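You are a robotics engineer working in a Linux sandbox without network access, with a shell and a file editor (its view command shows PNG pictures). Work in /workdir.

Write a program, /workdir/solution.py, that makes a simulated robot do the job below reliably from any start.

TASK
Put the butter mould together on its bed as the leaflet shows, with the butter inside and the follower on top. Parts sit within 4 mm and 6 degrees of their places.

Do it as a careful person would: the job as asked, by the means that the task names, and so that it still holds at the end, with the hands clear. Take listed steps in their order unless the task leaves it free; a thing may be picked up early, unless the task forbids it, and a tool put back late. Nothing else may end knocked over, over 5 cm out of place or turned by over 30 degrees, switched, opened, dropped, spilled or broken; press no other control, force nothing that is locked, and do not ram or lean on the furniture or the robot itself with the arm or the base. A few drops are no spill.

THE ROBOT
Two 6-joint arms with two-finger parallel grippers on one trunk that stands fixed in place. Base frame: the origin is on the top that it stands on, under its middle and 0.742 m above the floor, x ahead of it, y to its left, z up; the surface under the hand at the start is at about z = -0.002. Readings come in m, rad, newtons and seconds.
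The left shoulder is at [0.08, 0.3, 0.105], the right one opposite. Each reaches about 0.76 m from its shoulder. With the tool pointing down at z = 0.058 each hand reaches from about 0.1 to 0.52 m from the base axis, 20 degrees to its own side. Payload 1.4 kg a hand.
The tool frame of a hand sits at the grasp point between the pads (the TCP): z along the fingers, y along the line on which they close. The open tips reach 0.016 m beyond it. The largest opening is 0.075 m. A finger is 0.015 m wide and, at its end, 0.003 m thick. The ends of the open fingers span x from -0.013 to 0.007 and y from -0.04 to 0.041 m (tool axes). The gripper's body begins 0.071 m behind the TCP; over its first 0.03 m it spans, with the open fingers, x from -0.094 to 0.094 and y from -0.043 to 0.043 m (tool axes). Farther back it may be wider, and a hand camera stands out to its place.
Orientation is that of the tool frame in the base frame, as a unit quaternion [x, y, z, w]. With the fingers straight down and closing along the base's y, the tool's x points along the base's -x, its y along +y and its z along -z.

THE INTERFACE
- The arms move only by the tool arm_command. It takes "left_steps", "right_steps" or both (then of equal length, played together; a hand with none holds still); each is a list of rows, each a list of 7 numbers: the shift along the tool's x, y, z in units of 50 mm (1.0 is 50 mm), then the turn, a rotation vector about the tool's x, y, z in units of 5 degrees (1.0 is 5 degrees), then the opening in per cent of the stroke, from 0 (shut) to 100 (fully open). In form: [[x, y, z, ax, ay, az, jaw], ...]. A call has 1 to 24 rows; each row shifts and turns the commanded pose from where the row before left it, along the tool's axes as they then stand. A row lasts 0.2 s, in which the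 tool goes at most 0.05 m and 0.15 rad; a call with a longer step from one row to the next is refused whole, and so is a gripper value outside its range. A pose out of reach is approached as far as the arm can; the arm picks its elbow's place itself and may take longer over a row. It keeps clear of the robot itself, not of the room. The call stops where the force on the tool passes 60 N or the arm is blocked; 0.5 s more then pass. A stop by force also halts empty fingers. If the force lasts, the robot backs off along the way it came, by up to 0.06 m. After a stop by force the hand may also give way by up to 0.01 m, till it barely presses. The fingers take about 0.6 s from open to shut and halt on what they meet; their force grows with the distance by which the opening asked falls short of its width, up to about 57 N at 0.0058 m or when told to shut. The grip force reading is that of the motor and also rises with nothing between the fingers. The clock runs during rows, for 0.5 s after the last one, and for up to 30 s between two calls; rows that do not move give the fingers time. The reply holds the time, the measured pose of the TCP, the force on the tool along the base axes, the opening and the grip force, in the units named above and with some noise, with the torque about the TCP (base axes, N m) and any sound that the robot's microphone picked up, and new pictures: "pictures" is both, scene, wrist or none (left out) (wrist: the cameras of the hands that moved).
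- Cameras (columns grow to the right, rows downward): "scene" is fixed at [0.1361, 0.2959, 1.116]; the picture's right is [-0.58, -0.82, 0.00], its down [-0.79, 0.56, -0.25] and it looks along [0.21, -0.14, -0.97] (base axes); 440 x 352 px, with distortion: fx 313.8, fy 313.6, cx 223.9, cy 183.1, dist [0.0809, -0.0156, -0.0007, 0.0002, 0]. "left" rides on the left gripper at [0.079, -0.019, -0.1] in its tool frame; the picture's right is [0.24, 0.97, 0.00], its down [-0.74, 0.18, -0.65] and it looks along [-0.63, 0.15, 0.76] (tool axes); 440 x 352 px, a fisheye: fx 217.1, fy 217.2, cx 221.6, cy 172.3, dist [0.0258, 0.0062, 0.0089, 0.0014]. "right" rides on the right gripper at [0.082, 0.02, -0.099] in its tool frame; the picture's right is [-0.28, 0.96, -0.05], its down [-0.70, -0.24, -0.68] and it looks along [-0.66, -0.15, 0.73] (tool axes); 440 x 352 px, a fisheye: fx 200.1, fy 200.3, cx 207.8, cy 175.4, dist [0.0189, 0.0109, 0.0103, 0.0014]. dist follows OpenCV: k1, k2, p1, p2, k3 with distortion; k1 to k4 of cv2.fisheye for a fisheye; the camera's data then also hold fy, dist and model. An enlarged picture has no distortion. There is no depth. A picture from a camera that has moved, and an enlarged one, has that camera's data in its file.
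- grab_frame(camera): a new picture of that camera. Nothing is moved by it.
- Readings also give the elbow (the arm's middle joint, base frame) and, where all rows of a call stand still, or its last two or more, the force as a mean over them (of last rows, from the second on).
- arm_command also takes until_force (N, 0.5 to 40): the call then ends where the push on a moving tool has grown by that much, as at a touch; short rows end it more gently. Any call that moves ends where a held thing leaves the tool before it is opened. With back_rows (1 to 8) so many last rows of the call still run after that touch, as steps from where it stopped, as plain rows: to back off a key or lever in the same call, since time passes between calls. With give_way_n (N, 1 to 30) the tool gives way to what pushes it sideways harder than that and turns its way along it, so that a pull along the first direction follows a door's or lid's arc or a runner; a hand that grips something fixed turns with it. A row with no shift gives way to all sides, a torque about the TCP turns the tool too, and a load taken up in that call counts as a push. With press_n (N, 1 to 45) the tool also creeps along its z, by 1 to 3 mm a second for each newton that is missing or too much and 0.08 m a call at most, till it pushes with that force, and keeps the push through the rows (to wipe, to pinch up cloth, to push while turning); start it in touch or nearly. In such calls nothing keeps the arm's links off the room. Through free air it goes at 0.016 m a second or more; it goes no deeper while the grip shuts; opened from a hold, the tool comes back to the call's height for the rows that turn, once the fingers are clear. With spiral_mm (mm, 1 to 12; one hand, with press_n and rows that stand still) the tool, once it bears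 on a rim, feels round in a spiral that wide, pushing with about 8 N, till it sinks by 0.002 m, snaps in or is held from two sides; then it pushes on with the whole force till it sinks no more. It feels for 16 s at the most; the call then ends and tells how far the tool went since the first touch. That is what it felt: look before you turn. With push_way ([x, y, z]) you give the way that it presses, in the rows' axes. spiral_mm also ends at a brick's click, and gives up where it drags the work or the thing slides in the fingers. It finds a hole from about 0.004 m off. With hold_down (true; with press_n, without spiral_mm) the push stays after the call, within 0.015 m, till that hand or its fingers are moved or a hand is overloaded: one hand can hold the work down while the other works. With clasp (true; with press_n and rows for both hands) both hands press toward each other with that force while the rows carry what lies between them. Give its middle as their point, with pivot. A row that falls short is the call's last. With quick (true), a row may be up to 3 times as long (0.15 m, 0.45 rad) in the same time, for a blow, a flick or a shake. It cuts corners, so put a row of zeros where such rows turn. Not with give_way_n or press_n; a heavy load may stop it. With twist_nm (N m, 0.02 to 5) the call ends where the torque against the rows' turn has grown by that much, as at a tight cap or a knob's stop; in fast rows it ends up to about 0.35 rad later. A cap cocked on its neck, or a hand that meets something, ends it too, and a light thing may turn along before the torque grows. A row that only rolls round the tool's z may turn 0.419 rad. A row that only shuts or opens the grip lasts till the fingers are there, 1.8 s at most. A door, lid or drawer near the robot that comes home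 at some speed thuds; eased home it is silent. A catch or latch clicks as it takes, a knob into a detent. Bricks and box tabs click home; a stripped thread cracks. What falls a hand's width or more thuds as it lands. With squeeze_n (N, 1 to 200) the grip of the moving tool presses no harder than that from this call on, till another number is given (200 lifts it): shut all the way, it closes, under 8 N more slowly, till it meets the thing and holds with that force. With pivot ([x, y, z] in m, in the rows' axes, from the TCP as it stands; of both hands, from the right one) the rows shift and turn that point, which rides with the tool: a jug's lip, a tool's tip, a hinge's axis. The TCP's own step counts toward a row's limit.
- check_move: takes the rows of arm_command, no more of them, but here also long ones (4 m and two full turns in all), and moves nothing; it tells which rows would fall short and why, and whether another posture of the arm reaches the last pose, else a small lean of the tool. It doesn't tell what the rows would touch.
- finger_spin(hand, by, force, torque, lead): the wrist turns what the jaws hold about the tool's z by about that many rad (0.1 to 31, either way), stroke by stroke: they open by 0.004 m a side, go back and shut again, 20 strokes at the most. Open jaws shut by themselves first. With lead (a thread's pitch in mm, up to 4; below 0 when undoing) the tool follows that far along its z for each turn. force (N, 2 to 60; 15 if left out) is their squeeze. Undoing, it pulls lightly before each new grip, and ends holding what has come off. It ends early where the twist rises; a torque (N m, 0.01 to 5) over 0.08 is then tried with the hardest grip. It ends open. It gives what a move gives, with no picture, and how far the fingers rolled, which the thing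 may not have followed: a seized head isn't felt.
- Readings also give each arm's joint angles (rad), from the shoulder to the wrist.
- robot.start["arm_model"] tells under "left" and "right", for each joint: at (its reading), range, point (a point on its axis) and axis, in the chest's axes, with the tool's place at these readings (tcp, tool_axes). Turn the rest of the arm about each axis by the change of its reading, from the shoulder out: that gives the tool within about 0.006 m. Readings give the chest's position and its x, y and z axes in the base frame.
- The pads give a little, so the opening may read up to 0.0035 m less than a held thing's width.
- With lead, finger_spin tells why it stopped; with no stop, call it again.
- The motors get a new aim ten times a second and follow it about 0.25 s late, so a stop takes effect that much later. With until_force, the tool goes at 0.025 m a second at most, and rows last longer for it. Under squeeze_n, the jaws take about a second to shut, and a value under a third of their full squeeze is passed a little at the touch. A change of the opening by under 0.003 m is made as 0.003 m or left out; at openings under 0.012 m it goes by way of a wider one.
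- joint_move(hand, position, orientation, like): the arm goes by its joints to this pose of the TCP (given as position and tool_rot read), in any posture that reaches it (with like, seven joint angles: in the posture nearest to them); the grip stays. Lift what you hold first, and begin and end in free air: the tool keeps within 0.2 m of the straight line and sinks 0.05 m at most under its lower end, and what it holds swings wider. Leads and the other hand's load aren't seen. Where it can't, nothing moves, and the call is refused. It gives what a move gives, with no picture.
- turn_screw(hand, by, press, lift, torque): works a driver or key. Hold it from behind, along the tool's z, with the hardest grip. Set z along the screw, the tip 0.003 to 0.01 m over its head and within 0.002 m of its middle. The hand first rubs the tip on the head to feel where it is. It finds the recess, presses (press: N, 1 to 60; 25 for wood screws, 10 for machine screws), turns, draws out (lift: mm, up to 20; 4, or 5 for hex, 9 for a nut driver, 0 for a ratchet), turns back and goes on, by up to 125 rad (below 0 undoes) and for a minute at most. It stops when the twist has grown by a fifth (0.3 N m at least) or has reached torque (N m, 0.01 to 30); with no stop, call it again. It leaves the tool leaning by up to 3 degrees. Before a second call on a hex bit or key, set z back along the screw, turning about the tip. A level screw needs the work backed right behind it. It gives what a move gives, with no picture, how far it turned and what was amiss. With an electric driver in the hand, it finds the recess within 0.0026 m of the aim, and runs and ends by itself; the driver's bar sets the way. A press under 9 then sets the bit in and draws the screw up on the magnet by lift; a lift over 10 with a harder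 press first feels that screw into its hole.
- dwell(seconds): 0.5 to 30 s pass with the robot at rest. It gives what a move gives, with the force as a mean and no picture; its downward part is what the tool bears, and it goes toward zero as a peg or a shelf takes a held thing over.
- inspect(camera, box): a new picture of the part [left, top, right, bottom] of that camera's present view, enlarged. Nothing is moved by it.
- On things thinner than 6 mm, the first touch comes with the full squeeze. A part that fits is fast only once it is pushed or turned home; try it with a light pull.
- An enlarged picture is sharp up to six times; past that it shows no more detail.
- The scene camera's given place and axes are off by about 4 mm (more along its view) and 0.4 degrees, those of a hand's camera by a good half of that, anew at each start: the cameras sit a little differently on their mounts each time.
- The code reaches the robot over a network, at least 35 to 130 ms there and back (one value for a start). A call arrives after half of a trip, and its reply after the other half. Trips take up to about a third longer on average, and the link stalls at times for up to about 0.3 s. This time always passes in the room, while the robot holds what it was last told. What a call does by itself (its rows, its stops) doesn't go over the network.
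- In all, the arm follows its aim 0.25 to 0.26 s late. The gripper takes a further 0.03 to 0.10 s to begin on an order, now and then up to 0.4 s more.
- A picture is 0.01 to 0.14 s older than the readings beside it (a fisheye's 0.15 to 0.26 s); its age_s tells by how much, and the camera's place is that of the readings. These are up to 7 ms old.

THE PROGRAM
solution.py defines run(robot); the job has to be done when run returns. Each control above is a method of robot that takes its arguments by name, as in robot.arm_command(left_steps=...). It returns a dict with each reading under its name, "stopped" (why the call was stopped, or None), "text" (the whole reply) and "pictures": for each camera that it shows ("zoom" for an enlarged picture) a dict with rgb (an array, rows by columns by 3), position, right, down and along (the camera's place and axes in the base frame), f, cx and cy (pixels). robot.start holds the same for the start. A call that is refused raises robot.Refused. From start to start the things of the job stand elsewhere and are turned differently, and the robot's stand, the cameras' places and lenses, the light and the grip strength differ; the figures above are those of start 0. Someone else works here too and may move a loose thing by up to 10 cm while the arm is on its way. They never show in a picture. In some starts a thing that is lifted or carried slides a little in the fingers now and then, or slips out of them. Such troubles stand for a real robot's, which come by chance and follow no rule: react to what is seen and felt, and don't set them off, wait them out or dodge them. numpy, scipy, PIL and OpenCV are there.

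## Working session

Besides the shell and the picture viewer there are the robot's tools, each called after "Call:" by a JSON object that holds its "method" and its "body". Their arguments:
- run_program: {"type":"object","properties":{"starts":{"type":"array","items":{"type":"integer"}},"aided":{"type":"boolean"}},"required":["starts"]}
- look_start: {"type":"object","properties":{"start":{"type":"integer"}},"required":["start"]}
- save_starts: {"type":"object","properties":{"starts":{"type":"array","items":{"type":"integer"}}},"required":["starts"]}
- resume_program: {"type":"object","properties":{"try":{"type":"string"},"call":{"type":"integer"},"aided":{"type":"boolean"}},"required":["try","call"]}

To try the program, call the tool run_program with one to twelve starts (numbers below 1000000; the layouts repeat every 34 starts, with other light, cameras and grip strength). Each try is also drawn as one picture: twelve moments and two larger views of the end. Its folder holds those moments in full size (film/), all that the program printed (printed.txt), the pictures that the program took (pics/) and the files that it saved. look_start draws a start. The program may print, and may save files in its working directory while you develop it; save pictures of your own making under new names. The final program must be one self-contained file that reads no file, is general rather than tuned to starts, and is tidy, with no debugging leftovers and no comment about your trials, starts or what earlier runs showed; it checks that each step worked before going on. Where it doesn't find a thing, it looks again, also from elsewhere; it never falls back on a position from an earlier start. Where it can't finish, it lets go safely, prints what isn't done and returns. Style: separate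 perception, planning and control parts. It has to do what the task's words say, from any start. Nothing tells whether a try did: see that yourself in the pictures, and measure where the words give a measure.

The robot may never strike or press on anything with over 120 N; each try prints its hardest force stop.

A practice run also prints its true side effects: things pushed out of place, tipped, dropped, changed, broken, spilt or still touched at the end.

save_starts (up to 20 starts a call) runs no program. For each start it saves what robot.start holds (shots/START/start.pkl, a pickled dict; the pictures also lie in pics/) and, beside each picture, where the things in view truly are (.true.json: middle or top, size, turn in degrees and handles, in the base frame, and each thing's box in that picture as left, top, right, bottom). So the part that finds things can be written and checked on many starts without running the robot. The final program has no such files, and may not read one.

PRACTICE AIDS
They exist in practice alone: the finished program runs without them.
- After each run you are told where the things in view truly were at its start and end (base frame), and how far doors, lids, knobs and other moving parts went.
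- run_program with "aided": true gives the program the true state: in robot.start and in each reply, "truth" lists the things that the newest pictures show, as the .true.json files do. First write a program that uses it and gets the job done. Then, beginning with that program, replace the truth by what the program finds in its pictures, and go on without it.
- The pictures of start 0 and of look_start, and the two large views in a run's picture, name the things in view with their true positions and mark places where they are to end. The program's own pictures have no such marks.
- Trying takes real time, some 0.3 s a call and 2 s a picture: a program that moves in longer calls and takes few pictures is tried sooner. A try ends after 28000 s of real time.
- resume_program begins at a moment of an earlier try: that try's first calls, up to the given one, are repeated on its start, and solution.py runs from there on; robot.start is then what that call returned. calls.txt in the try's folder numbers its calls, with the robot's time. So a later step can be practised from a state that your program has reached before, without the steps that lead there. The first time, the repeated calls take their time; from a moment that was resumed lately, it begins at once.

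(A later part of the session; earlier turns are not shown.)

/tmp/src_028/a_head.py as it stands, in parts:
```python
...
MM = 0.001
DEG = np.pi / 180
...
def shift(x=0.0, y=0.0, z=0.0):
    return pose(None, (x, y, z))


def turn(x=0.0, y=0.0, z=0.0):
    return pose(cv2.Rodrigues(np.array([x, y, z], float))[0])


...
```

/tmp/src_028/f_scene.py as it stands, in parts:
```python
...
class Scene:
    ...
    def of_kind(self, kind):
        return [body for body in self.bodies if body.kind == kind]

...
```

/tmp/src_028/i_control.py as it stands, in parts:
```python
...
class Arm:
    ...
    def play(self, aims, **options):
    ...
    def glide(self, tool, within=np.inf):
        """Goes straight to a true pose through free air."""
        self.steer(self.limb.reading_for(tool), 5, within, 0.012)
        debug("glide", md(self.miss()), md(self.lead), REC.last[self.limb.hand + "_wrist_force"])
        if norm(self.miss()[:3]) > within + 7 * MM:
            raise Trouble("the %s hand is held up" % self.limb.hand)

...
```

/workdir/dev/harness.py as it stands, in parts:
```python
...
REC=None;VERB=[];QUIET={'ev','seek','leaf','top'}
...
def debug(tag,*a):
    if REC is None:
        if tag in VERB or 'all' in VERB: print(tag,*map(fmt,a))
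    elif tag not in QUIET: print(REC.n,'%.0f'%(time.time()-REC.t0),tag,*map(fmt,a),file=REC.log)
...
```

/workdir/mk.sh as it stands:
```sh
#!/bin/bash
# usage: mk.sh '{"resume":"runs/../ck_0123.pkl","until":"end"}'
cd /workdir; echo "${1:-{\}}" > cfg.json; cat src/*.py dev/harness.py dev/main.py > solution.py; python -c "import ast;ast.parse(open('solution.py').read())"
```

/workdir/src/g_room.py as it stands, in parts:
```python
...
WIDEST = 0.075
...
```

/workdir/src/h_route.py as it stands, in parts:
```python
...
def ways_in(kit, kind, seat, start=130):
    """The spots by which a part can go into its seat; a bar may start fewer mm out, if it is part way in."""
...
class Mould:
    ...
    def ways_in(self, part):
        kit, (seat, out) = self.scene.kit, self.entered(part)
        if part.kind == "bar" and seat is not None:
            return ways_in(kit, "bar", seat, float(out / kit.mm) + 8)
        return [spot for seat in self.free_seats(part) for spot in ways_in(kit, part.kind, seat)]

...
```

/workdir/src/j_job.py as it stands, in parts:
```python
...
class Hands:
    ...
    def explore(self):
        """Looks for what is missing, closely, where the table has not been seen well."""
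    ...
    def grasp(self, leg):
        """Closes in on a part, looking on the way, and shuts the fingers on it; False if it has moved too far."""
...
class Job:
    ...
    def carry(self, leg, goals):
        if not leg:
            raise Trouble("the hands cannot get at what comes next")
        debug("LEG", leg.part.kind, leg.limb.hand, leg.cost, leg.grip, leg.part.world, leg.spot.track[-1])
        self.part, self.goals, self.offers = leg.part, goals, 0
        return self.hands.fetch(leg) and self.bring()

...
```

```bash
cd /workdir && cat dev/main.py; cat > dev/h_sq.py <<'EOF'
H=job.hands;S=job.scene
while not S.of_kind('butter'): H.explore()
p=S.of_kind('butter')[0];leg=job.planner.carry(p,job.mould.ways_in(p));arm=H.arms[leg.limb];w=leg.width;h=leg.limb.hand
class Done(Exception): pass
def st(): return '%.1f/%.1f'%((w-leg.limb.stance.opening)/MM,REC.last[h+'_finger_force'])
def trial(sq):
    j0=arm.jaw;T=leg.limb.tool
    rng=np.random.default_rng(1)
    for d,s in ((3,5),(3.5,5),(4,4),(4.5,5)):
        o=[]
        for k in range(24):
          try:
            arm.jaw=j0-rng.random()*12;arm.play([arm.aim]);o.append('|')
            arm.glide(T@shift(y=.001*(-1)**k)@turn(z=1.*DEG*(-1)**(k//2)))
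            arm.jaw=100*(w-d*MM)/WIDEST;arm.play([arm.aim]*3,squeeze_n=s);a=leg.limb.stance.opening;b=st()
            arm.play([arm.aim]*6)
            if abs(a-leg.limb.stance.opening)>.0004: o.append(b)
            o.append(st())
          except Trouble: o.append('LEFT')
        debug('SQ',d,s,*o)
    arm.jaw=j0;arm.play([arm.aim])
    raise Done
arm.shut=trial
try:
    while not H.grasp(leg): leg=job.planner.carry(p,job.mould.ways_in(p))
except Done: pass
EOF
./mk.sh '{"hook":"h_sq.py","steps":0}'; grep -h SQ runs/033_start351/log.txt | cut -c1-700; df -h /workdir | tail -1
```

```text
def report(job):
    S=job.scene;o=[]
    for p in S.bodies:
        seat,out=job.mould.entered(p)
        if seat is not None: a,g=job.mould.offset(p,seat);o.append('%s %.1f/%.1f'%(p.kind[:3],norm(a)/MM,g/DEG))
    debug('END',S.bed.local,S.kit.scale,*o)
def run(robot):
    global REC
    cfg=json.load(open('/workdir/cfg.json'))
    REC=robot=Rec(robot)
    try:
        if cfg.get('resume'):
            job=restore(glob.glob('/workdir/'+cfg['resume'])[0]);REC.n=int(cfg['resume'][-8:-4])
        else:
            job=Job(robot)
            if not cfg.get("nosurvey"): job.hands.survey()
        if cfg.get('hook'): exec(open('/workdir/dev/'+cfg['hook']).read(),dict(globals(),job=job,cfg=cfg))
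        for _ in range(cfg.get('steps',job.MOST_STEPS)):
            debug_save('ck',job,job.scene.kit)
            if cfg.get('until')=='survey' and not (job.scene.missing() and job.looks>0): break
            if cfg.get('until','survey')!='survey' and cfg['until'] not in job.mould.undone(): break
            if REC.n>cfg.get('cap',2200): debug('FAIL','cap');break
            if not job.attempt(): break
    except Exception as e:
        debug('FAIL',traceback.format_exc());print(REC.n,repr(e))
    json.dump(REC.truths,open('truth.json','w'))
    job.finish()
    if job.scene.bed: report(job)
    debug('TIME','real %.0f wait %.0f sim %.0f'%(time.time()-REC.t0,REC.wait,REC.t))
98 153 SQ preset3+off 1.5/4 2.3/6 2.1/5 1.5/4 2.1/5 2.1/5 1.2/3 2.1/5 2.1/6 1.2/3 2.1/5 2.1/4 t 2.25
134 195 SQ reset3 2.1/5 1.5/3 1.8/4 1.5/3 1.8/4 1.5/3 1.8/3 1.5/2 1.8/4 1.5/3 1.8/3 1.5/3 t 2.40
182 247 SQ preset5+off 2.1/6 1.5/4 1.5/5 2.3/6 1.5/3 (4)5.3/8 4.7/6 4.4/4 5.0/6 4.1/4 4.7/5 4.4/4 t 2.40
218 290 SQ reset5 4.4/4 4.7/6 4.4/4 4.4/4 4.4/4 4.4/5 4.4/4 4.4/4 5.0/7 4.4/4 4.4/5 4.4/5 t 2.55
/dev/vda        252G   27G   55G  33% /
```

Call:
{"method": "run_program", "body": {"starts": [365,343,351], "aided": true}}

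```text
start 365: the program ran to its end; ended at 651 s after 448 calls; force stops 0; side effects: bm butter broken; picture: runs/036_start365/film.png
truly, at the start (base frame, m): long mould side middle [0.456, 0.035, 0.035], turned -116.0 degrees; short mould end middle [0.426, 0.108, 0.031], turned 64.0 degrees; tie bar middle [0.283, -0.215, 0.01], turned 168.0 degrees; brass pin middle [0.265, -0.014, 0.005], turned 18.0 degrees; long mould side middle [0.499, 0.015, 0.035], turned -116.0 degrees; short mould end middle [0.38, 0.013, 0.031], turned 62.0 degrees; tie bar middle [0.182, -0.117, 0.01], turned 98.0 degrees; brass pin middle [0.108, 0.068, 0.005], turned -114.0 degrees; butter pat middle [0.499, 0.297, 0.028], turned -18.0 degrees; knobbed follower middle [0.247, 0.438, 0.024], turned 114.0 degrees; marble slab middle [0.452, 0.282, 0.002], turned -121.0 degrees; buttermilk jug middle [0.343, -0.508, 0.103], turned 119.0 degrees; board holder middle [0.451, 0.038, 0.007], turned -116.0 degrees; butter mould leaflet middle [0.778, 0.26, 0.128], turned -115.0 degrees; pin holder middle [0.165, 0.009, 0.014], turned -152.0 degrees
truly, at the end (base frame, m): long mould side middle [0.456, 0.035, 0.035], turned -116.0 degrees; short mould end middle [0.426, 0.108, 0.031], turned 64.0 degrees; tie bar middle [0.283, -0.215, 0.01], turned 168.0 degrees; brass pin middle [0.265, -0.014, 0.005], turned 18.0 degrees; long mould side middle [0.499, 0.015, 0.035], turned -116.0 degrees; short mould end middle [0.38, 0.013, 0.031], turned 62.0 degrees; tie bar middle [0.182, -0.117, 0.01], turned 98.0 degrees; brass pin middle [0.108, 0.068, 0.005], turned -114.0 degrees; butter pat middle [0.493, 0.299, 0.028], turned -18.0 degrees; buttermilk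 jug middle [0.343, -0.508, 0.103], turned 119.0 degrees; marble slab middle [0.452, 0.282, 0.002], turned -121.0 degrees; pin holder middle [0.165, 0.009, 0.014], turned -152.0 degrees; board holder middle [0.451, 0.038, 0.007], turned -116.0 degrees
Not in place: side, end, bar, pin, butter, follower.

start 343: the program ran to its end; ended at 624 s after 445 calls; force stops 0; side effects: bm butter broken; picture: runs/036_start343/film.png
truly, at the start (base frame, m): long mould side middle [0.465, 0.093, 0.032], turned -98.0 degrees; short mould end middle [0.409, 0.159, 0.028], turned -98.0 degrees; tie bar middle [0.395, -0.252, 0.005], turned -83.0 degrees; brass pin middle [0.397, -0.158, -0.001], turned 79.0 degrees; long mould side middle [0.518, 0.086, 0.032], turned -98.0 degrees; short mould end middle [0.393, 0.044, 0.028], turned 82.0 degrees; tie bar middle [0.422, -0.079, 0.005], turned 75.0 degrees; brass pin middle [0.249, -0.069, -0.001], turned 73.0 degrees; butter pat middle [0.448, 0.305, 0.024], turned -100.0 degrees; knobbed follower middle [0.308, 0.368, 0.02], turned -72.0 degrees; marble slab middle [0.427, 0.369, -0.004], turned -100.0 degrees; buttermilk jug middle [0.542, -0.431, 0.097], turned 55.0 degrees; board holder middle [0.459, 0.094, 0.002], turned -98.0 degrees; butter mould leaflet middle [0.722, 0.387, 0.123], turned -99.0 degrees; pin holder middle [0.123, -0.028, 0.015], turned -104.0 degrees
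truly, at the end (base frame, m): long mould side middle [0.465, 0.093, 0.032], turned -98.0 degrees; short mould end middle [0.409, 0.159, 0.028], turned -98.0 degrees; tie bar middle [0.395, -0.252, 0.005], turned -83.0 degrees; brass pin middle [0.397, -0.158, -0.001], turned 79.0 degrees; long mould side middle [0.518, 0.086, 0.032], turned -98.0 degrees; short mould end middle [0.393, 0.044, 0.028], turned 82.0 degrees; tie bar middle [0.422, -0.079, 0.005], turned 75.0 degrees; brass pin middle [0.249, -0.069, -0.001], turned 73.0 degrees; butter pat middle [0.45, 0.326, 0.024], turned -100.0 degrees; knobbed follower middle [0.308, 0.368, 0.02], turned -72.0 degrees; marble slab middle [0.426, 0.369, -0.004], turned -100.0 degrees; buttermilk jug middle [0.542, -0.431, 0.097], turned 55.0 degrees; pin holder middle [0.123, -0.028, 0.015], turned -104.0 degrees
Not in place: side, end, bar, pin, butter, follower.

start 351: the program ran to its end; ended at 663 s after 440 calls; force stops 0; side effects: bm butter broken; picture: runs/036_start351/film.png
truly, at the start (base frame, m): long mould side middle [0.521, 0.177, 0.032], turned -128.0 degrees; short mould end middle [0.505, 0.259, 0.028], turned 52.0 degrees; tie bar middle [0.352, -0.094, 0.006], turned -118.0 degrees; brass pin middle [0.169, 0.279, 0.001], turned 116.0 degrees; long mould side middle [0.56, 0.147, 0.032], turned -128.0 degrees; short mould end middle [0.438, 0.171, 0.028], turned 52.0 degrees; tie bar middle [0.387, 0.029, 0.006], turned 32.0 degrees; brass pin middle [0.282, 0.107, 0.001], turned 67.0 degrees; butter pat middle [0.322, 0.521, 0.017], turned 50.0 degrees; knobbed follower middle [0.585, 0.494, 0.025], turned -177.0 degrees; buttermilk jug middle [0.408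, -0.434, 0.099], turned 22.0 degrees; board holder middle [0.516, 0.181, 0.003], turned -128.0 degrees; marble slab middle [0.496, 0.438, -0.002], turned -90.0 degrees; pin holder middle [0.182, 0.119, 0.016], turned -88.0 degrees; butter mould leaflet middle [0.822, 0.452, 0.136], turned -117.0 degrees
truly, at the end (base frame, m): long mould side middle [0.521, 0.177, 0.032], turned -128.0 degrees; short mould end middle [0.505, 0.259, 0.028], turned 52.0 degrees; tie bar middle [0.352, -0.094, 0.006], turned -118.0 degrees; brass pin middle [0.169, 0.279, 0.001], turned 116.0 degrees; long mould side middle [0.56, 0.147, 0.032], turned -128.0 degrees; short mould end middle [0.438, 0.171, 0.028], turned 52.0 degrees; tie bar middle [0.387, 0.029, 0.006], turned 32.0 degrees; brass pin middle [0.282, 0.107, 0.001], turned 67.0 degrees; butter pat middle [0.32, 0.518, 0.017], turned 51.0 degrees; knobbed follower middle [0.585, 0.494, 0.025], turned -177.0 degrees; buttermilk jug middle [0.408, -0.434, 0.099], turned 22.0 degrees; marble slab middle [0.496, 0.438, -0.002], turned -90.0 degrees; board holder middle [0.516, 0.181, 0.003], turned -128.0 degrees; pin holder middle [0.182, 0.119, 0.016], turned -88.0 degrees
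Not in place: side, end, bar, pin, butter, follower.
```

```bash
cd /workdir && rm -rf runs/036*/pics; grep -h SQ runs/036_start*/log.txt | sed 's/ | /|/g'
```

```text
149 259 SQ 3 5|LEFT|1.5/3.4|2.3/4.7|1.5/3.5|1.5/4.5|2.3/4.8|2.6/7.0|2.2/5.3|2.5/6.4|LEFT|2.5/5.7|2.6/6.7|1.5/4.7|2.2/4.8|1.4/2.9|2.2/4.0|1.8/5.5|1.8/4.2|2.0/5.1|2.5/5.5|2.2/5.3|1.5/3.8|2.3/5.3|1.7/3.5
244 370 SQ 3.50 5|1.4/4.3|1.7/3.7|LEFT|4.9/0.1|3.9/0.1|4.9/0.0|3.9/0.0|3.9/0.5|3.8/0.0|3.8/0.0|4.7/0.1|4.7/0.2|2.8/0.1|4.7/0.1|3.8/0.0|2.8/0.1|2.8/0.3|2.6/0.0|4.6/0.2|4.6/0.1|4.6/0.0|4.6/0.1|4.6/0.1|3.6/0.2
340 479 SQ 4 4|3.6/0.1|3.4/0.1|4.6/0.0|3.4/0.1|3.3/0.1|4.2/0.1|4.2/0.0|3.1/0.1|4.2/0.1|4.2/0.1|4.2/0.0|4.2/1.0|5.0/0.1|5.0/0.2|5.0/0.1|3.1/0.0|4.1/0.0|5.0/0.0|4.1/0.2|5.0/0.1|4.1/0.0|5.0/0.0|3.0/0.2|4.1/0.1
436 593 SQ 4.50 5|5.0/0.1|5.0/0.0|5.0/0.0|5.8/0.7|5.5/1.4|3.3/0.0|4.2/0.0|4.2/0.0|4.1/0.2|5.0/0.1|3.1/0.1|5.8/0.6|5.7/1.0|3.6/0.1|3.6/0.0|3.6/0.0|5.4/0.9|5.4/0.1|5.4/0.3|4.4/0.0|5.2/1.2|3.1/0.1|3.9/0.0|5.7/0.2
144 241 SQ 3 5|2.6/6.9|1.8/2.9|2.6/6.5|1.8/2.8|1.8/4.2|2.6/5.7|LEFT|2.3/4.8|LEFT|2.3/4.8|1.8/5.1|LEFT|1.5/3.5|LEFT|LEFT|3.2/0.6|4.1/0.7|3.2/0.1|2.1/0.0|2.1/0.0|4.1/0.0|2.1/0.4|4.1/0.2|3.2/0.0
240 360 SQ 3.50 5|3.2/0.5|3.2/0.2|2.1/0.1|2.1/0.2|3.2/0.1|3.2/0.0|5.0/0.0|4.1/0.0|5.0/0.7|3.8/0.1|2.9/0.1|4.7/0.7|3.8/0.1|4.7/0.0|3.8/0.2|3.8/0.0|2.6/0.5|4.7/0.3|4.7/0.0|4.7/0.1|3.8/0.0|4.7/0.0|4.7/0.0|3.8/0.1
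336 478 SQ 4 4|4.7/0.0|4.7/0.2|3.8/0.1|3.8/0.5|4.7/0.6|4.7/0.0|4.7/0.1|3.5/0.0|4.7/0.3|4.7/0.0|3.5/0.0|3.2/0.1|5.3/0.1|3.2/0.2|3.2/0.2|3.2/0.3|4.1/0.2|5.3/0.6|5.0/0.2|3.2/0.0|4.1/0.5|3.2/0.1|4.1/0.7|4.1/0.0
432 592 SQ 4.50 5|4.1/0.0|4.1/0.1|5.0/0.0|5.0/0.2|2.9/0.0|5.0/0.1|5.0/0.0|5.0/0.0|5.8/1.0|4.7/0.1|3.8/0.0|4.7/0.1|3.8/0.1|3.8/0.5|3.8/0.6|4.7/0.1|3.8/0.1|5.5/0.8|3.5/0.0|3.5/0.1|3.5/0.0|3.5/1.2|4.4/0.0|3.5/0.1
150 241 SQ 3 5|LEFT|2.7/5.2|LEFT|LEFT|2.0/4.2|2.7/5.2|3.1/6.8|2.7/5.7|2.2/5.1|2.2/4.3|2.7/6.1|3.3/7.2|LEFT|3.8/0.0|2.7/0.1|3.8/0.1|2.7/0.1|2.7/0.0|3.6/0.1|2.7/0.0|3.6/0.1|2.7/0.1|1.7/0.0|2.7/0.1
246 350 SQ 3.50 5|2.7/0.1|2.4/0.1|4.4/0.1|4.0/0.1|3.8/0.1|2.7/0.1|4.7/0.1|2.7/0.1|2.7/0.1|3.8/0.0|2.7/0.0|3.6/0.1|3.6/0.0|4.7/0.0|2.7/0.1|3.6/0.1|2.7/0.0|4.7/0.0|2.7/0.1|2.7/0.2|3.3/0.1|4.4/0.2|4.4/0.0|3.3/0.1
342 461 SQ 4 4|4.4/0.0|4.4/0.0|3.3/0.1|4.4/0.2|4.4/0.0|4.4/0.0|4.4/0.1|3.3/0.1|3.3/0.1|4.4/0.0|5.3/0.0|4.4/0.0|5.3/0.4|5.3/0.1|3.3/0.0|3.3/0.2|4.4/0.1|5.3/0.0|5.3/0.0|5.3/0.0|4.4/0.0|5.3/0.1|3.3/0.0|4.4/0.1
438 574 SQ 4.50 5|5.3/0.0|4.4/0.1|5.3/0.0|3.3/0.1|3.3/0.0|5.3/0.0|4.4/0.0|3.8/0.1|5.8/0.6|4.7/0.1|5.6/0.3|3.3/0.0|4.4/0.1|5.3/0.1|6.2/0.6|6.2/0.1|4.7/0.1|5.6/0.0|5.6/0.1|4.7/0.1|3.6/0.0|5.6/0.7|4.5/0.1|3.6/0.3
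```

```bash
cd /workdir && for r in 031 032 033; do for f in runs/${r}_start*/log.txt; do echo $f; grep -h SQ $f | cut -d' ' -f4- | cut -c1-330; done; done
```

```text
runs/031_start343/log.txt
runs/031_start351/log.txt
runs/031_start365/log.txt
runs/031_start371/log.txt
runs/032_start343/log.txt
i4 | LEFT | 2.4>1.8/3.6 1.8/3.4 | 3.1>1.4/1.9 6.2>1.4/2.4 9.3>1.4/2.7 12.4>1.4/2.3 15.5>1.4/3.0 1.4/2.1 | 0.1>1.0/1.8 LEFT | 0.8>2.5/0.0 3.9>5.2/1.0 7.0>6.6/2.5 LEFT | 0.5>-0.4/0.1 3.6>2.6/0.0 6.7>5.7/0.1 9.8>9.5/0.1 12.9>12.1/2.5 LEFT | 1.4>0.9/0.0 4.5>3.8/0.1 7.6>6.8/0.0 10.7>9.8/0.2 13.8>12.2/2.8 12.2/2.4
i4+0 | 1.0>2.6/0.0 4.1>5.7/0.1 7.2>8.6/0.0 10.3>11.3/1.1 LEFT | 1.6>2.6/0.1 4.7>3.6/0.0 7.8>6.6/0.0 10.9>9.5/0.1 14.0>13.7/0.1 15.9/3.9 | 0.4>2.0/0.1 3.5>5.0/0.1 6.6>6.0/0.1 9.7>9.0/0.1 12.8>12.1/0.0 16.7/5.7 | 0.8>-0.2/0.1 3.9>2.6/0.1 7.0>8.6/0.1 10.1>8.6/0.1 13.2>12.6/0.0 17.0/8.1 | 0.1>1.0/0.0 3.2>4.1/0.0 6.3>7.9/0.0 9.4>11.0
i5 | 1.0>2.5/0.0 4.1>5.5/0.0 7.2>8.6/0.0 10.3>11.4/0.0 13.4>14.3/0.3 14.3/0.2 | 2.7>2.6/0.1 5.8>6.6/0.2 8.9>9.5/0.0 12.0>12.6/0.0 15.1>15.3/1.5 15.3/1.7 | 0.6>1.5/0.1 3.7>2.6/0.0 6.8>5.7/0.1 9.9>8.6/0.2 13.0>14.5/0.3 14.5/0.1 | 1.6>1.5/0.0 4.7>4.6/0.1 7.8>8.6/0.0 10.9>11.6/0.0 14.0>14.5/0.5 14.5/1.1 | 2.3>2.6/0.1 5.4>5.7/0.1 8.5
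runs/032_start351/log.txt
i4 | 1.3>0.9/1.6 4.4>3.2/6.7 3.2/5.8 | LEFT | 3.1>4.1/9.2 4.1/8.5 | 0.1>0.0/0.2 3.2>2.3/3.7 2.3/3.1 | 0.8>0.6/0.0 3.9>2.6/4.4 2.6/4.3 | 0.5>0.0/0.1 3.6>2.3/3.5 2.3/4.0 | 1.4>2.1/2.7 4.5>2.1/2.6 7.6>2.1/2.2 10.7>2.1/2.5 13.8>4.7/20.9 4.7/6.9
i4+0 | 1.0>0.0/0.0 4.1>3.5/2.9 3.5/3.2 | 1.6>0.6/0.0 4.7>3.8/3.7 3.8/3.8 | 0.4>2.1/0.2 LEFT | 0.8>-0.8/0.1 3.9>3.2/2.6 7.0>3.2/3.1 3.2/2.5 | 0.1>0.3/0.0 LEFT | 0.6>2.1/0.4 3.7>3.2/2.6 6.8>3.2/2.9 3.2/2.8 | 3.1>4.1/4.1 4.1/4.5
i5 | 1.0>2.1/0.6 LEFT | 2.7>3.2/0.1 5.8>6.7/1.6 8.9>9.0/0.1 12.0>11.6/3.4 11.6/3.0 | 0.6>-0.8/0.1 3.7>2.3/0.0 6.8>8.4/0.1 9.9>10.8/1.8 LEFT | 1.6>1.8/0.0 4.7>5.0/0.1 7.8>7.9/0.0 10.9>10.8/0.0 14.0>14.0/0.1 14.0/0.1 | 2.3>1.8/0.1 5.4>5.0/0.2 8.5>9.0/0.0 11.6>11.9/0.1 14.7>14.8/1.2 14.8/2.0 | 1.9>2.1/0.1 5.0>5.0/0.1 8.1>8.2/0.1 11
runs/032_start365/log.txt
i4 | 1.3>1.5/2.0 LEFT | 2.4>2.7/0.1 5.5>5.8/0.1 LEFT | 3.1>2.4/0.1 6.2>5.3/0.1 9.3>9.9/6.3 9.9/6.3 | 0.1>-1.0/0.1 3.2>2.9/0.1 6.3>6.0/0.0 LEFT | 0.8>-0.3/0.0 3.9>5.6/0.1 7.0>8.3/2.1 10.1>10.8/13.6 10.8/13.3 | 0.5>0.9/0.1 3.6>3.8/0.1 6.7>6.9/0.0 9.8>9.2/4.4 9.2/4.1 | 1.4>2.7/0.0 4.5>5.8/0.0 7.6>8.5/2.1 LEFT
i4+0 | 1.0>2.2/0.0 4.1>5.3/0.1 7.2>8.1/0.0 10.3>11.2/0.1 13.4>13.7/2.4 15.2/8.1 | 1.6>3.3/0.1 4.7>6.2/0.1 7.8>9.2/0.0 10.9>9.2/0.1 14.0>15.0/6.4 15.0/6.3 | 0.4>1.8/0.0 3.5>4.9/0.1 6.6>8.0/0.1 9.7>10.8/0.1 12.8>13.5/2.2 15.2/6.8 | 0.8>2.0/0.0 3.9>5.1/0.0 7.0>8.1/0.0 10.1>11.0/0.1 13.2>13.7/1.8 15.0/7.3 | 0.1>-1.0/0.1 3.2>4.9/0.1 
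i5 | 1.0>2.6/0.1 4.1>5.6/0.0 7.2>8.7/0.1 10.3>11.6/0.1 13.4>14.6/0.0 14.6/0.0 | 2.7>3.5/0.2 5.8>6.5/0.1 8.9>9.6/0.1 12.0>12.5/0.2 15.1>15.5/0.0 15.5/0.2 | 0.6>-0.5/0.1 3.7>2.6/0.0 6.8>5.4/0.1 9.9>9.6/0.0 13.0>12.5/0.0 12.5/0.0 | 1.6>1.5/0.1 4.7>5.4/0.0 7.8>8.5/0.1 10.9>12.5/0.0 14.0>15.5/0.0 15.5/0.0 | 2.3>2.6/0.0 5.4>5.4/0.0 8.
runs/033_start343/log.txt
preset3+off 1.0/3 2.0/4 2.0/4 2.0/4 1.7/5 1.8/4 1.8/4 2.0/4 (2)4.6/20 3.9/4 4.6/6 3.9/3 t 2.15
reset3 4.6/6 3.9/4 4.6/6 3.9/4 4.1/4 3.9/3 4.1/4 3.9/4 4.1/4 4.1/4 3.9/4 4.1/3 t 2.30
preset5+off 3.6/5 3.9/3 4.1/4 4.6/5 3.3/4 3.9/4 4.6/5 3.8/4 3.3/6 3.8/4 4.6/6 3.9/4 t 2.15
reset5 4.1/4 4.1/4 4.1/4 3.9/4 4.1/4 3.9/4 4.1/4 4.1/4 4.1/4 4.1/5 3.8/4 4.1/3 t 2.25
runs/033_start351/log.txt
preset3+off 1.5/4 2.3/6 2.1/5 1.5/4 2.1/5 2.1/5 1.2/3 2.1/5 2.1/6 1.2/3 2.1/5 2.1/4 t 2.25
reset3 2.1/5 1.5/3 1.8/4 1.5/3 1.8/4 1.5/3 1.8/3 1.5/2 1.8/4 1.5/3 1.8/3 1.5/3 t 2.40
preset5+off 2.1/6 1.5/4 1.5/5 2.3/6 1.5/3 (4)5.3/8 4.7/6 4.4/4 5.0/6 4.1/4 4.7/5 4.4/4 t 2.40
reset5 4.4/4 4.7/6 4.4/4 4.4/4 4.4/4 4.4/5 4.4/4 4.4/4 5.0/7 4.4/4 4.4/5 4.4/5 t 2.55
runs/033_start365/log.txt
preset3+off (3)8.3/0 7.8/7 7.6/6 7.4/6 (7)8.5/7 8.0/3 8.1/4 8.3/5 (9)9.2/7 8.7/3 9.6/6 8.3/2 t 2.70
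reset3 9.8/7 8.3/2 10.3/7 9.9/6 9.8/6 9.8/6 9.8/6 9.8/5 9.8/5 9.8/6 10.5/6 9.9/6 t 2.80
preset5+off 9.4/6 10.8/7 10.5/6 10.7/8 10.1/7 10.5/6 9.9/3 10.5/6 9.8/8 10.5/6 10.5/5 10.5/5 t 2.95
reset5 10.8/8 10.1/4 10.3/4 10.5/4 10.8/7 10.7/6 10.5/6 9.8/3 10.7/6 11.6/8 10.5/4 (11)11.6/9 t 2.95
```

```bash
cd /workdir && for r in 034; do for f in runs/${r}_start*/log.txt; do echo $f; grep -h SQ $f | cut -d' ' -f4- | cut -c1-900; done; done; grep -h -v -E "steer|glide|swept|travel|ease" runs/031_start343/log.txt | tail -22 | cut -c1-260
```

```text
runs/034_start343/log.txt
pat3 1.8/4.1 2.2/5.4 2.2/4.9 2.3/4.9 1.7/3.5 (3)5.0/7.2 4.6/5.4 3.4/2.2 (5)5.2/7.0 4.9/4.9 3.8/2.3 5.0/4.0 4.4/4.8 4.7/3.8 4.6/3.7 4.6/2.9 (5)6.5/6.4 5.4/1.7 5.7/2.6 6.2/2.9 t 4.10
pat4 (7)7.1/8.3 (6)8.1/7.5 7.8/6.2 7.4/5.2 5.8/3.0 7.4/4.8 7.8/6.2 7.6/6.4 5.7/2.7 (8)8.9/7.7 7.9/3.6 8.4/6.0 8.2/7.7 8.1/5.0 7.9/4.9 9.5/7.6 7.8/5.6 8.4/3.7 8.7/5.4 8.6/4.5 t 4.70
runs/034_start351/log.txt
pat3 2.7/5.6 2.4/4.5 2.2/4.1 2.2/3.7 1.9/4.0 2.4/4.6 3.3/5.5 2.2/2.2 2.2/2.6 2.7/3.5 2.4/3.3 2.4/3.0 2.7/3.2 2.4/3.1 2.4/3.2 2.4/2.7 2.2/2.0 2.7/3.1 2.2/3.2 2.7/2.8 t 4.20
pat4 2.2/2.6 2.4/2.7 2.4/3.3 (4)7.7/17.2 5.6/2.6 5.6/3.0 5.6/2.7 (6)7.4/7.4 (7)7.7/6.8 8.0/7.2 7.4/6.0 7.4/5.4 7.4/6.0 6.8/3.4 7.4/6.3 7.7/6.0 7.4/4.6 7.7/7.4 6.5/2.8 7.7/6.8 t 4.65
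runs/034_start365/log.txt
pat3 2.0/3.6 2.7/5.6 2.7/5.8 2.2/3.6 2.2/4.0 2.4/4.2 2.0/4.2 2.7/5.8 2.0/3.6 2.6/4.2 2.4/4.3 2.0/3.7 2.6/5.5 2.0/2.8 2.6/4.8 2.6/5.1 2.4/5.2 2.9/6.5 (1)6.3/17.4 4.9/3.5 t 4.00
pat4 5.1/4.1 5.1/3.8 5.6/6.3 4.9/3.9 3.8/2.4 6.0/7.6 5.4/6.2 5.3/4.6 5.3/4.9 5.1/4.2 5.4/6.4 6.0/7.3 (6)7.2/7.9 (8)9.8/7.9 9.0/4.4 8.7/2.8 8.3/3.6 10.1/7.8 10.7/8.3 9.2/3.3 t 4.45
48 136 look butter  4 0.75 409 0.84 1.00 all 0.60 body [-0.13 -0.66 -0.25 -1.90 0.49 0.12] hand [-4.16 1.17 -0.43 -0.36 -0.22 -0.19]
54 141 aim [0.64 [1.43 -0.06 0.24 0.03 0.03 -0.05]]
54 141 marks hol:0.53/163 bed:0.55/559 fol:0.60/224 sid:0.58/57 end:0.65/62 sid:0.00/0 end:0.00/0
54 141 look butter  4 0.78 465 0.97 1.00 all 0.63 body [0.03 -0.03 -0.15 -0.23 -0.20 -0.04] hand [1.26 -0.11 0.65 0.10 -0.00 -0.03]
99 211 STOPPED stopped in row 2 (left hand): the held thing left the tool; the commanded pose is now the measured one
99 211 FAIL Traceback (most recent call last):
  File "solution.py", line 3172, in run
    if cfg.get('hook'): exec(open('/workdir/dev/'+cfg['hook']).read(),dict(globals(),job=job,cfg=cfg))
                        ~~~~^^^^^^^^^^^^^^^^^^^^^^^^^^^^^^^^^^^^^^^^^^^^^^^^^^^^^^^^^^^^^^^^^^^^^^^^^^
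  File "<string>", line 18, in <module>
  File "solution.py", line 2816, in grasp
    arm.shut(5 if part.kind == "butter" else 200)
    ~~~~~~~~^^^^^^^^^^^^^^^^^^^^^^^^^^^^^^^^^^^^^
  File "<string>", line 11, in trial
  File "solution.py", line 2580, in play
    raise Trouble(fault)
<run_path>.Trouble: stopped in row 2 (left hand): the held thing left the tool; the commanded pose is now the measured one

101 213 shut 52.60 6.90
104 217 shut 75.00 0.00
108 228 END <280.3 135.8 18.3 -0.0 -0.0 -104.5> 1.05
108 228 TIME real 228 wait 146 sim 136
```

```bash
cd /workdir && cat > dev/h_sq.py <<'EOF'
H=job.hands;S=job.scene
while not S.of_kind('butter'): H.explore()
p=S.of_kind('butter')[0];leg=job.planner.carry(p,job.mould.ways_in(p));arm=H.arms[leg.limb];w=leg.width;h=leg.limb.hand
class Done(Exception): pass
def st(): return '%.1f/%.1f'%((w-leg.limb.stance.opening)/MM,REC.last[h+'_finger_force'])
def trial(sq):
    j0=arm.jaw;T=leg.limb.tool
    rng=np.random.default_rng(1)
    for n,s in ((1,4),(3,4),(1,5)):
        o=[]
        for k in range(28):
          try:
            arm.jaw=100*(w+.01+rng.random()*.005)/WIDEST;arm.play([arm.aim]);o.append('|')
            arm.glide(T@shift(y=.001*(-1)**k)@turn(z=1.*DEG*(-1)**(k//2)))
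            arm.jaw=0;arm.play([arm.aim]*n,squeeze_n=s);a=leg.limb.stance.opening;b=st()
            arm.jaw=100*(a-.0004)/WIDEST
            arm.play([arm.aim]*2);arm.play([arm.aim]*3)
            if abs(a-leg.limb.stance.opening)>.0004: o.append(b)
            o.append(st())
          except Trouble: o.append('LEFT')
        debug('SQ',n,s,*o)
    arm.jaw=j0;arm.play([arm.aim])
    raise Done
arm.shut=trial
try:
    while not H.grasp(leg): leg=job.planner.carry(p,job.mould.ways_in(p))
except Done: pass
EOF
./mk.sh '{"hook":"h_sq.py","steps":0}'
```

```text
(no output)
```

Call:
{"method": "run_program", "body": {"starts": [365,343,351], "aided": true}}

```text
start 365: the program ran to its end; ended at 637 s after 489 calls; force stops 0; side effects: bm butter broken; picture: runs/037_start365/film.png
truly, at the start (base frame, m): long mould side middle [0.456, 0.035, 0.035], turned -116.0 degrees; short mould end middle [0.426, 0.108, 0.031], turned 64.0 degrees; tie bar middle [0.283, -0.215, 0.01], turned 168.0 degrees; brass pin middle [0.265, -0.014, 0.005], turned 18.0 degrees; long mould side middle [0.499, 0.015, 0.035], turned -116.0 degrees; short mould end middle [0.38, 0.013, 0.031], turned 62.0 degrees; tie bar middle [0.182, -0.117, 0.01], turned 98.0 degrees; brass pin middle [0.108, 0.068, 0.005], turned -114.0 degrees; butter pat middle [0.499, 0.297, 0.028], turned -18.0 degrees; knobbed follower middle [0.247, 0.438, 0.024], turned 114.0 degrees; marble slab middle [0.452, 0.282, 0.002], turned -121.0 degrees; buttermilk jug middle [0.343, -0.508, 0.103], turned 119.0 degrees; board holder middle [0.451, 0.038, 0.007], turned -116.0 degrees; butter mould leaflet middle [0.778, 0.26, 0.128], turned -115.0 degrees; pin holder middle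 [0.165, 0.009, 0.014], turned -152.0 degrees
truly, at the end (base frame, m): long mould side middle [0.456, 0.035, 0.035], turned -116.0 degrees; short mould end middle [0.426, 0.108, 0.031], turned 64.0 degrees; tie bar middle [0.283, -0.215, 0.01], turned 168.0 degrees; brass pin middle [0.265, -0.014, 0.005], turned 18.0 degrees; long mould side middle [0.499, 0.015, 0.035], turned -116.0 degrees; short mould end middle [0.38, 0.013, 0.031], turned 62.0 degrees; tie bar middle [0.182, -0.117, 0.01], turned 98.0 degrees; brass pin middle [0.108, 0.068, 0.005], turned -114.0 degrees; butter pat middle [0.472, 0.304, 0.028], turned -18.0 degrees; buttermilk jug middle [0.343, -0.508, 0.103], turned 119.0 degrees; marble slab middle [0.452, 0.282, 0.002], turned -121.0 degrees; pin holder middle [0.165, 0.009, 0.014], turned -152.0 degrees; board holder middle [0.451, 0.038, 0.007], turned -116.0 degrees
Not in place: side, end, bar, pin, butter, follower.

start 343: the program ran to its end; ended at 616 s after 484 calls; force stops 0; side effects: bm butter broken; picture: runs/037_start343/film.png
truly, at the start (base frame, m): long mould side middle [0.465, 0.093, 0.032], turned -98.0 degrees; short mould end middle [0.409, 0.159, 0.028], turned -98.0 degrees; tie bar middle [0.395, -0.252, 0.005], turned -83.0 degrees; brass pin middle [0.397, -0.158, -0.001], turned 79.0 degrees; long mould side middle [0.518, 0.086, 0.032], turned -98.0 degrees; short mould end middle [0.393, 0.044, 0.028], turned 82.0 degrees; tie bar middle [0.422, -0.079, 0.005], turned 75.0 degrees; brass pin middle [0.249, -0.069, -0.001], turned 73.0 degrees; butter pat middle [0.448, 0.305, 0.024], turned -100.0 degrees; knobbed follower middle [0.308, 0.368, 0.02], turned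 -72.0 degrees; marble slab middle [0.427, 0.369, -0.004], turned -100.0 degrees; buttermilk jug middle [0.542, -0.431, 0.097], turned 55.0 degrees; board holder middle [0.459, 0.094, 0.002], turned -98.0 degrees; butter mould leaflet middle [0.722, 0.387, 0.123], turned -99.0 degrees; pin holder middle [0.123, -0.028, 0.015], turned -104.0 degrees
truly, at the end (base frame, m): long mould side middle [0.465, 0.093, 0.032], turned -98.0 degrees; short mould end middle [0.409, 0.159, 0.028], turned -98.0 degrees; tie bar middle [0.395, -0.252, 0.005], turned -83.0 degrees; brass pin middle [0.397, -0.158, -0.001], turned 79.0 degrees; long mould side middle [0.518, 0.086, 0.032], turned -98.0 degrees; short mould end middle [0.393, 0.044, 0.028], turned 82.0 degrees; tie bar middle [0.422, -0.079, 0.005], turned 75.0 degrees; brass pin middle [0.249, -0.069, -0.001], turned 73.0 degrees; butter pat middle [0.453, 0.342, 0.024], turned -99.0 degrees; knobbed follower middle [0.308, 0.368, 0.02], turned -72.0 degrees; marble slab middle [0.427, 0.369, -0.004], turned -100.0 degrees; buttermilk jug middle [0.542, -0.431, 0.097], turned 55.0 degrees; pin holder middle [0.123, -0.028, 0.015], turned -104.0 degrees
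Not in place: side, end, bar, pin, butter, follower.

start 351: the program ran to its end; ended at 617 s after 479 calls; force stops 0; side effects: bm butter broken; picture: runs/037_start351/film.png
truly, at the start (base frame, m): long mould side middle [0.521, 0.177, 0.032], turned -128.0 degrees; short mould end middle [0.505, 0.259, 0.028], turned 52.0 degrees; tie bar middle [0.352, -0.094, 0.006], turned -118.0 degrees; brass pin middle [0.169, 0.279, 0.001], turned 116.0 degrees; long mould side middle [0.56, 0.147, 0.032], turned -128.0 degrees; short mould end middle [0.438, 0.171, 0.028], turned 52.0 degrees; tie bar middle [0.387, 0.029, 0.006], turned 32.0 degrees; brass pin middle [0.282, 0.107, 0.001], turned 67.0 degrees; butter pat middle [0.322, 0.521, 0.017], turned 50.0 degrees; knobbed follower middle [0.585, 0.494, 0.025], turned -177.0 degrees; buttermilk jug middle [0.408, -0.434, 0.099], turned 22.0 degrees; board holder middle [0.516, 0.181, 0.003], turned -128.0 degrees; marble slab middle [0.496, 0.438, -0.002], turned -90.0 degrees; pin holder middle [0.182, 0.119, 0.016], turned -88.0 degrees; butter mould leaflet middle [0.822, 0.452, 0.136], turned -117.0 degrees
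truly, at the end (base frame, m): long mould side middle [0.521, 0.177, 0.032], turned -128.0 degrees; short mould end middle [0.505, 0.259, 0.028], turned 52.0 degrees; tie bar middle [0.352, -0.094, 0.006], turned -118.0 degrees; brass pin middle [0.169, 0.279, 0.001], turned 116.0 degrees; long mould side middle [0.56, 0.147, 0.032], turned -128.0 degrees; short mould end middle [0.438, 0.171, 0.028], turned 52.0 degrees; tie bar middle [0.387, 0.029, 0.006], turned 32.0 degrees; brass pin middle [0.282, 0.107, 0.001], turned 67.0 degrees; butter pat middle [0.32, 0.518, 0.017], turned 51.0 degrees; knobbed follower middle [0.585, 0.494, 0.025], turned -177.0 degrees; buttermilk jug middle [0.408, -0.434, 0.099], turned 22.0 degrees; marble slab middle [0.496, 0.438, -0.002], turned -90.0 degrees; board holder middle [0.516, 0.181, 0.003], turned -128.0 degrees; pin holder middle [0.182, 0.119, 0.016], turned -88.0 degrees
Not in place: side, end, bar, pin, butter, follower.
```

```bash
cd /workdir && rm -rf runs/037*/pics; grep -h SQ runs/037_start*/log.txt | sed 's/ | /|/g' | cut -c1-520
```

```text
194 280 SQ 1 4|2.3/5.0|2.6/6.7|1.2/1.9|2.6/6.1|1.0/2.6|2.6/5.9|3.1/10.1|3.4/8.9|2.0/5.3|1.8/4.0|1.4/2.6|2.2/4.6|0.7/2.0|1.2/2.6|2.6/6.3|2.5/4.7|1.4/3.9|2.0/4.4|1.4/2.6|2.3/5.0|1.4/3.3|3.3/8.9|2.0/4.4|2.0/3.8|0.6/2.9|1.8/3.7|1.7/3.9|4.4/5.0
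334 473 SQ 3 4|4.1/6.0|3.4/2.6|4.7/6.3|4.6/5.8|5.8/18.0 5.0/5.2|7.1/6.8|5.2/2.9|6.2/4.4|5.0/3.7|5.4/3.5|5.7/3.8|5.4/2.5|5.5/5.6|6.3/5.7|6.6/6.7|6.3/5.5|7.4/0.7|10.8/6.2|11.6/20.8 10.6/5.7|10.0/3.9|9.2/4.2|9.4/3.0|9.8/3.4|11.0/6.7|9.5/5.8|9.4/4.1|10.2/4.3|10.3/4.4
474 677 SQ 1 5|9.2/4.8|11.1/0.0|15.0/4.1|15.1/5.1|14.6/2.8 15.3/0.1|19.4/0.1|22.6/6.1|22.3/5.9|21.0/6.3|21.4/0.2|24.2/7.9|24.2/5.2|22.6/3.4|23.8/5.2|24.2/6.6|25.0/6.8|23.3/6.1|24.2/6.0|25.0/0.5|26.2/3.9|25.2/5.1|26.6/6.9|26.6/0.7|28.2/3.5|27.9/7.0|28.1/3.0|28.7/6.0 30.8/43.3|29.4/8.1
190 279 SQ 1 4|2.2/4.5|2.7/5.4|1.9/4.0|2.7/6.0|3.3/8.6|2.2/3.9|1.6/3.7|2.4/5.0|2.4/5.0|1.9/3.6|1.3/2.5|2.2/4.6|2.2/4.7|1.6/2.2|2.2/5.3|2.2/4.5|1.6/3.0|2.4/4.2|1.6/3.5|3.0/6.6|2.7/5.6|3.0/6.5|2.7/5.1|3.6/9.5|1.0/2.4|1.6/3.7|2.2/5.1|2.7/6.6
330 476 SQ 3 4|1.3/3.2|2.7/5.9|1.9/4.0|1.6/2.2|1.9/3.1|4.2/12.5|2.2/2.6|3.0/4.6|2.4/3.6|2.7/3.4|2.7/4.5|3.3/6.1|3.6/6.7|3.3/5.1|2.7/3.3|3.3/5.4|3.0/5.7|2.4/3.4|2.4/4.4|4.8/6.4|4.5/5.4|5.6/0.0|10.3/5.3|10.3/4.8|10.0/4.1|10.0/5.6|10.0/4.4|10.6/6.2
470 676 SQ 1 5|9.7/3.4|10.0/4.0|10.0/4.7|10.3/5.1|9.7/3.6|10.3/5.5|10.0/4.3|10.0/4.3|10.0/4.7|10.0/4.8|10.0/4.4|10.6/6.0|9.7/3.7|11.4/0.1|15.5/7.5|15.5/8.5|14.6/4.0|14.6/5.0|15.5/12.1|14.3/3.0|15.5/8.4|14.9/6.0|15.2/7.2|14.9/5.9|14.3/3.5|14.6/4.6|15.8/0.1|18.7/5.5
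198 289 SQ 1 4|2.0/3.6|2.7/6.7|2.0/3.8|2.7/6.0|1.3/3.1|2.7/6.6|3.6/9.9|2.6/4.9|2.2/5.3|2.2/4.9|1.7/3.3|2.6/5.2|2.4/5.6|1.8/3.2|1.3/2.7|1.8/3.1|2.6/5.9|2.4/4.9|1.8/2.6|3.6/0.0|8.7/5.4|9.6/6.5|8.9/3.5|8.3/2.8|9.0/5.7|8.9/4.0|9.6/7.0|9.2/5.1
338 494 SQ 3 4|8.9/5.8|9.0/4.4|9.6/7.0|9.2/5.2|8.3/5.1|10.1/0.2|14.3/4.5|14.8/7.0|13.7/5.1|14.4/5.9|14.4/5.4|13.9/3.6|13.7/5.6|15.0/8.5|15.0/8.2|14.6/6.4|13.2/3.5|15.0/8.0|14.3/4.2|14.8/6.7|15.5/20.3 14.6/7.2|15.0/8.5|14.1/4.7|13.5/3.4|15.0/8.5|14.6/6.9|14.4/5.1|13.9/3.7
478 700 SQ 1 5|13.4/3.3|14.8/7.0|15.0/8.3|14.3/4.9|13.9/5.4|15.0/7.8|14.3/3.6|14.6/6.5|13.0/3.6|15.5/0.1|18.8/4.4|19.1/7.3|18.9/4.8|19.3/7.2|18.6/2.8|19.5/8.8|18.8/3.7|18.2/3.6|19.5/8.7|19.3/6.5|18.9/5.2|18.6/3.3|19.7/8.8|18.8/4.0|19.5/12.6 20.4/0.0|22.4/4.2|22.5/4.7|22.7/6.8
```

```bash
cd /workdir && cat > dev/h_id.py <<'EOF'
H=job.hands;L=H.limbs['left'];arm=H.arms[L]
op=lambda: L.stance.opening/MM
def go(x,n=2,**k):
    arm.jaw=float(100*x*MM/WIDEST);arm.play([arm.aim]*n,**k)
for s in (200,4):
    go(70,squeeze_n=s)
    for d in (0.7,1.1,1.4,1.7,2.0,2.4,2.8,3.2,3.6,4.2,5,6.5):
        go(70);o=['%.1f:'%op()]
        for k in range(6):
            a=op();go(a-d,1+k%2);o.append('%.1f'%(a-op()))
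        o.append('up')
        for k in range(2):
            a=op();go(a+d,1+k%2);o.append('%.1f'%(a-op()))
        debug('SQ',s,d,*o)
for s in (1,2,4,7):
  for x in (70,68.7):
    go(x,squeeze_n=200);o=['%.1f:'%op()];t=REC.t
    r=REC.arm_command(left_steps=[[0,0,.02,0,0,0,0]],squeeze_n=s)
    for k in range(14):
        o.append('%.2f/%.1f/%.0f'%(r['time']-t,r['left_grip_width']/MM,r['left_finger_force']))
        r=REC.grab_frame(camera='scene')
        if 'left_grip_width' not in r: r=REC.dwell(seconds=.5)
    debug('SQ',s,*o)
EOF
./mk.sh '{"hook":"h_id.py","steps":0,"nosurvey":1}'
```

```text
(no output)
```

Call:
{"method": "run_program", "body": {"starts": [365], "aided": true}}

```text
start 365: the program ran to its end; ended at 374 s after 458 calls; force stops 0; side effects: none; picture: runs/038_start365/film.png
truly, at the start (base frame, m): long mould side middle [0.456, 0.035, 0.035], turned -116.0 degrees; short mould end middle [0.426, 0.108, 0.031], turned 64.0 degrees; tie bar middle [0.283, -0.215, 0.01], turned 168.0 degrees; brass pin middle [0.265, -0.014, 0.005], turned 18.0 degrees; long mould side middle [0.499, 0.015, 0.035], turned -116.0 degrees; short mould end middle [0.38, 0.013, 0.031], turned 62.0 degrees; tie bar middle [0.182, -0.117, 0.01], turned 98.0 degrees; brass pin middle [0.108, 0.068, 0.005], turned -114.0 degrees; butter pat middle [0.499, 0.297, 0.028], turned -18.0 degrees; knobbed follower middle [0.247, 0.438, 0.024], turned 114.0 degrees; marble slab middle [0.452, 0.282, 0.002], turned -121.0 degrees; buttermilk jug middle [0.343, -0.508, 0.103], turned 119.0 degrees; board holder middle [0.451, 0.038, 0.007], turned -116.0 degrees; butter mould leaflet middle [0.778, 0.26, 0.128], turned -115.0 degrees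; pin holder middle [0.165, 0.009, 0.014], turned -152.0 degrees
truly, at the end (base frame, m): long mould side middle [0.456, 0.035, 0.035], turned -116.0 degrees; short mould end middle [0.426, 0.108, 0.031], turned 64.0 degrees; tie bar middle [0.283, -0.215, 0.01], turned 168.0 degrees; brass pin middle [0.265, -0.014, 0.005], turned 18.0 degrees; long mould side middle [0.499, 0.015, 0.035], turned -116.0 degrees; short mould end middle [0.38, 0.013, 0.031], turned 62.0 degrees; tie bar middle [0.182, -0.117, 0.01], turned 98.0 degrees; brass pin middle [0.108, 0.068, 0.005], turned -114.0 degrees; butter pat middle [0.499, 0.297, 0.028], turned -18.0 degrees; knobbed follower middle [0.247, 0.438, 0.024], turned 114.0 degrees; marble slab middle [0.452, 0.282, 0.002], turned -121.0 degrees; buttermilk jug middle [0.343, -0.508, 0.103], turned 119.0 degrees; board holder middle [0.451, 0.038, 0.007], turned -116.0 degrees; butter mould leaflet middle [0.778, 0.26, 0.128], turned -115.0 degrees; pin holder middle [0.165, 0.009, 0.014], turned -152.0 degrees
Not in place: side, end, bar, pin, butter, follower.
```

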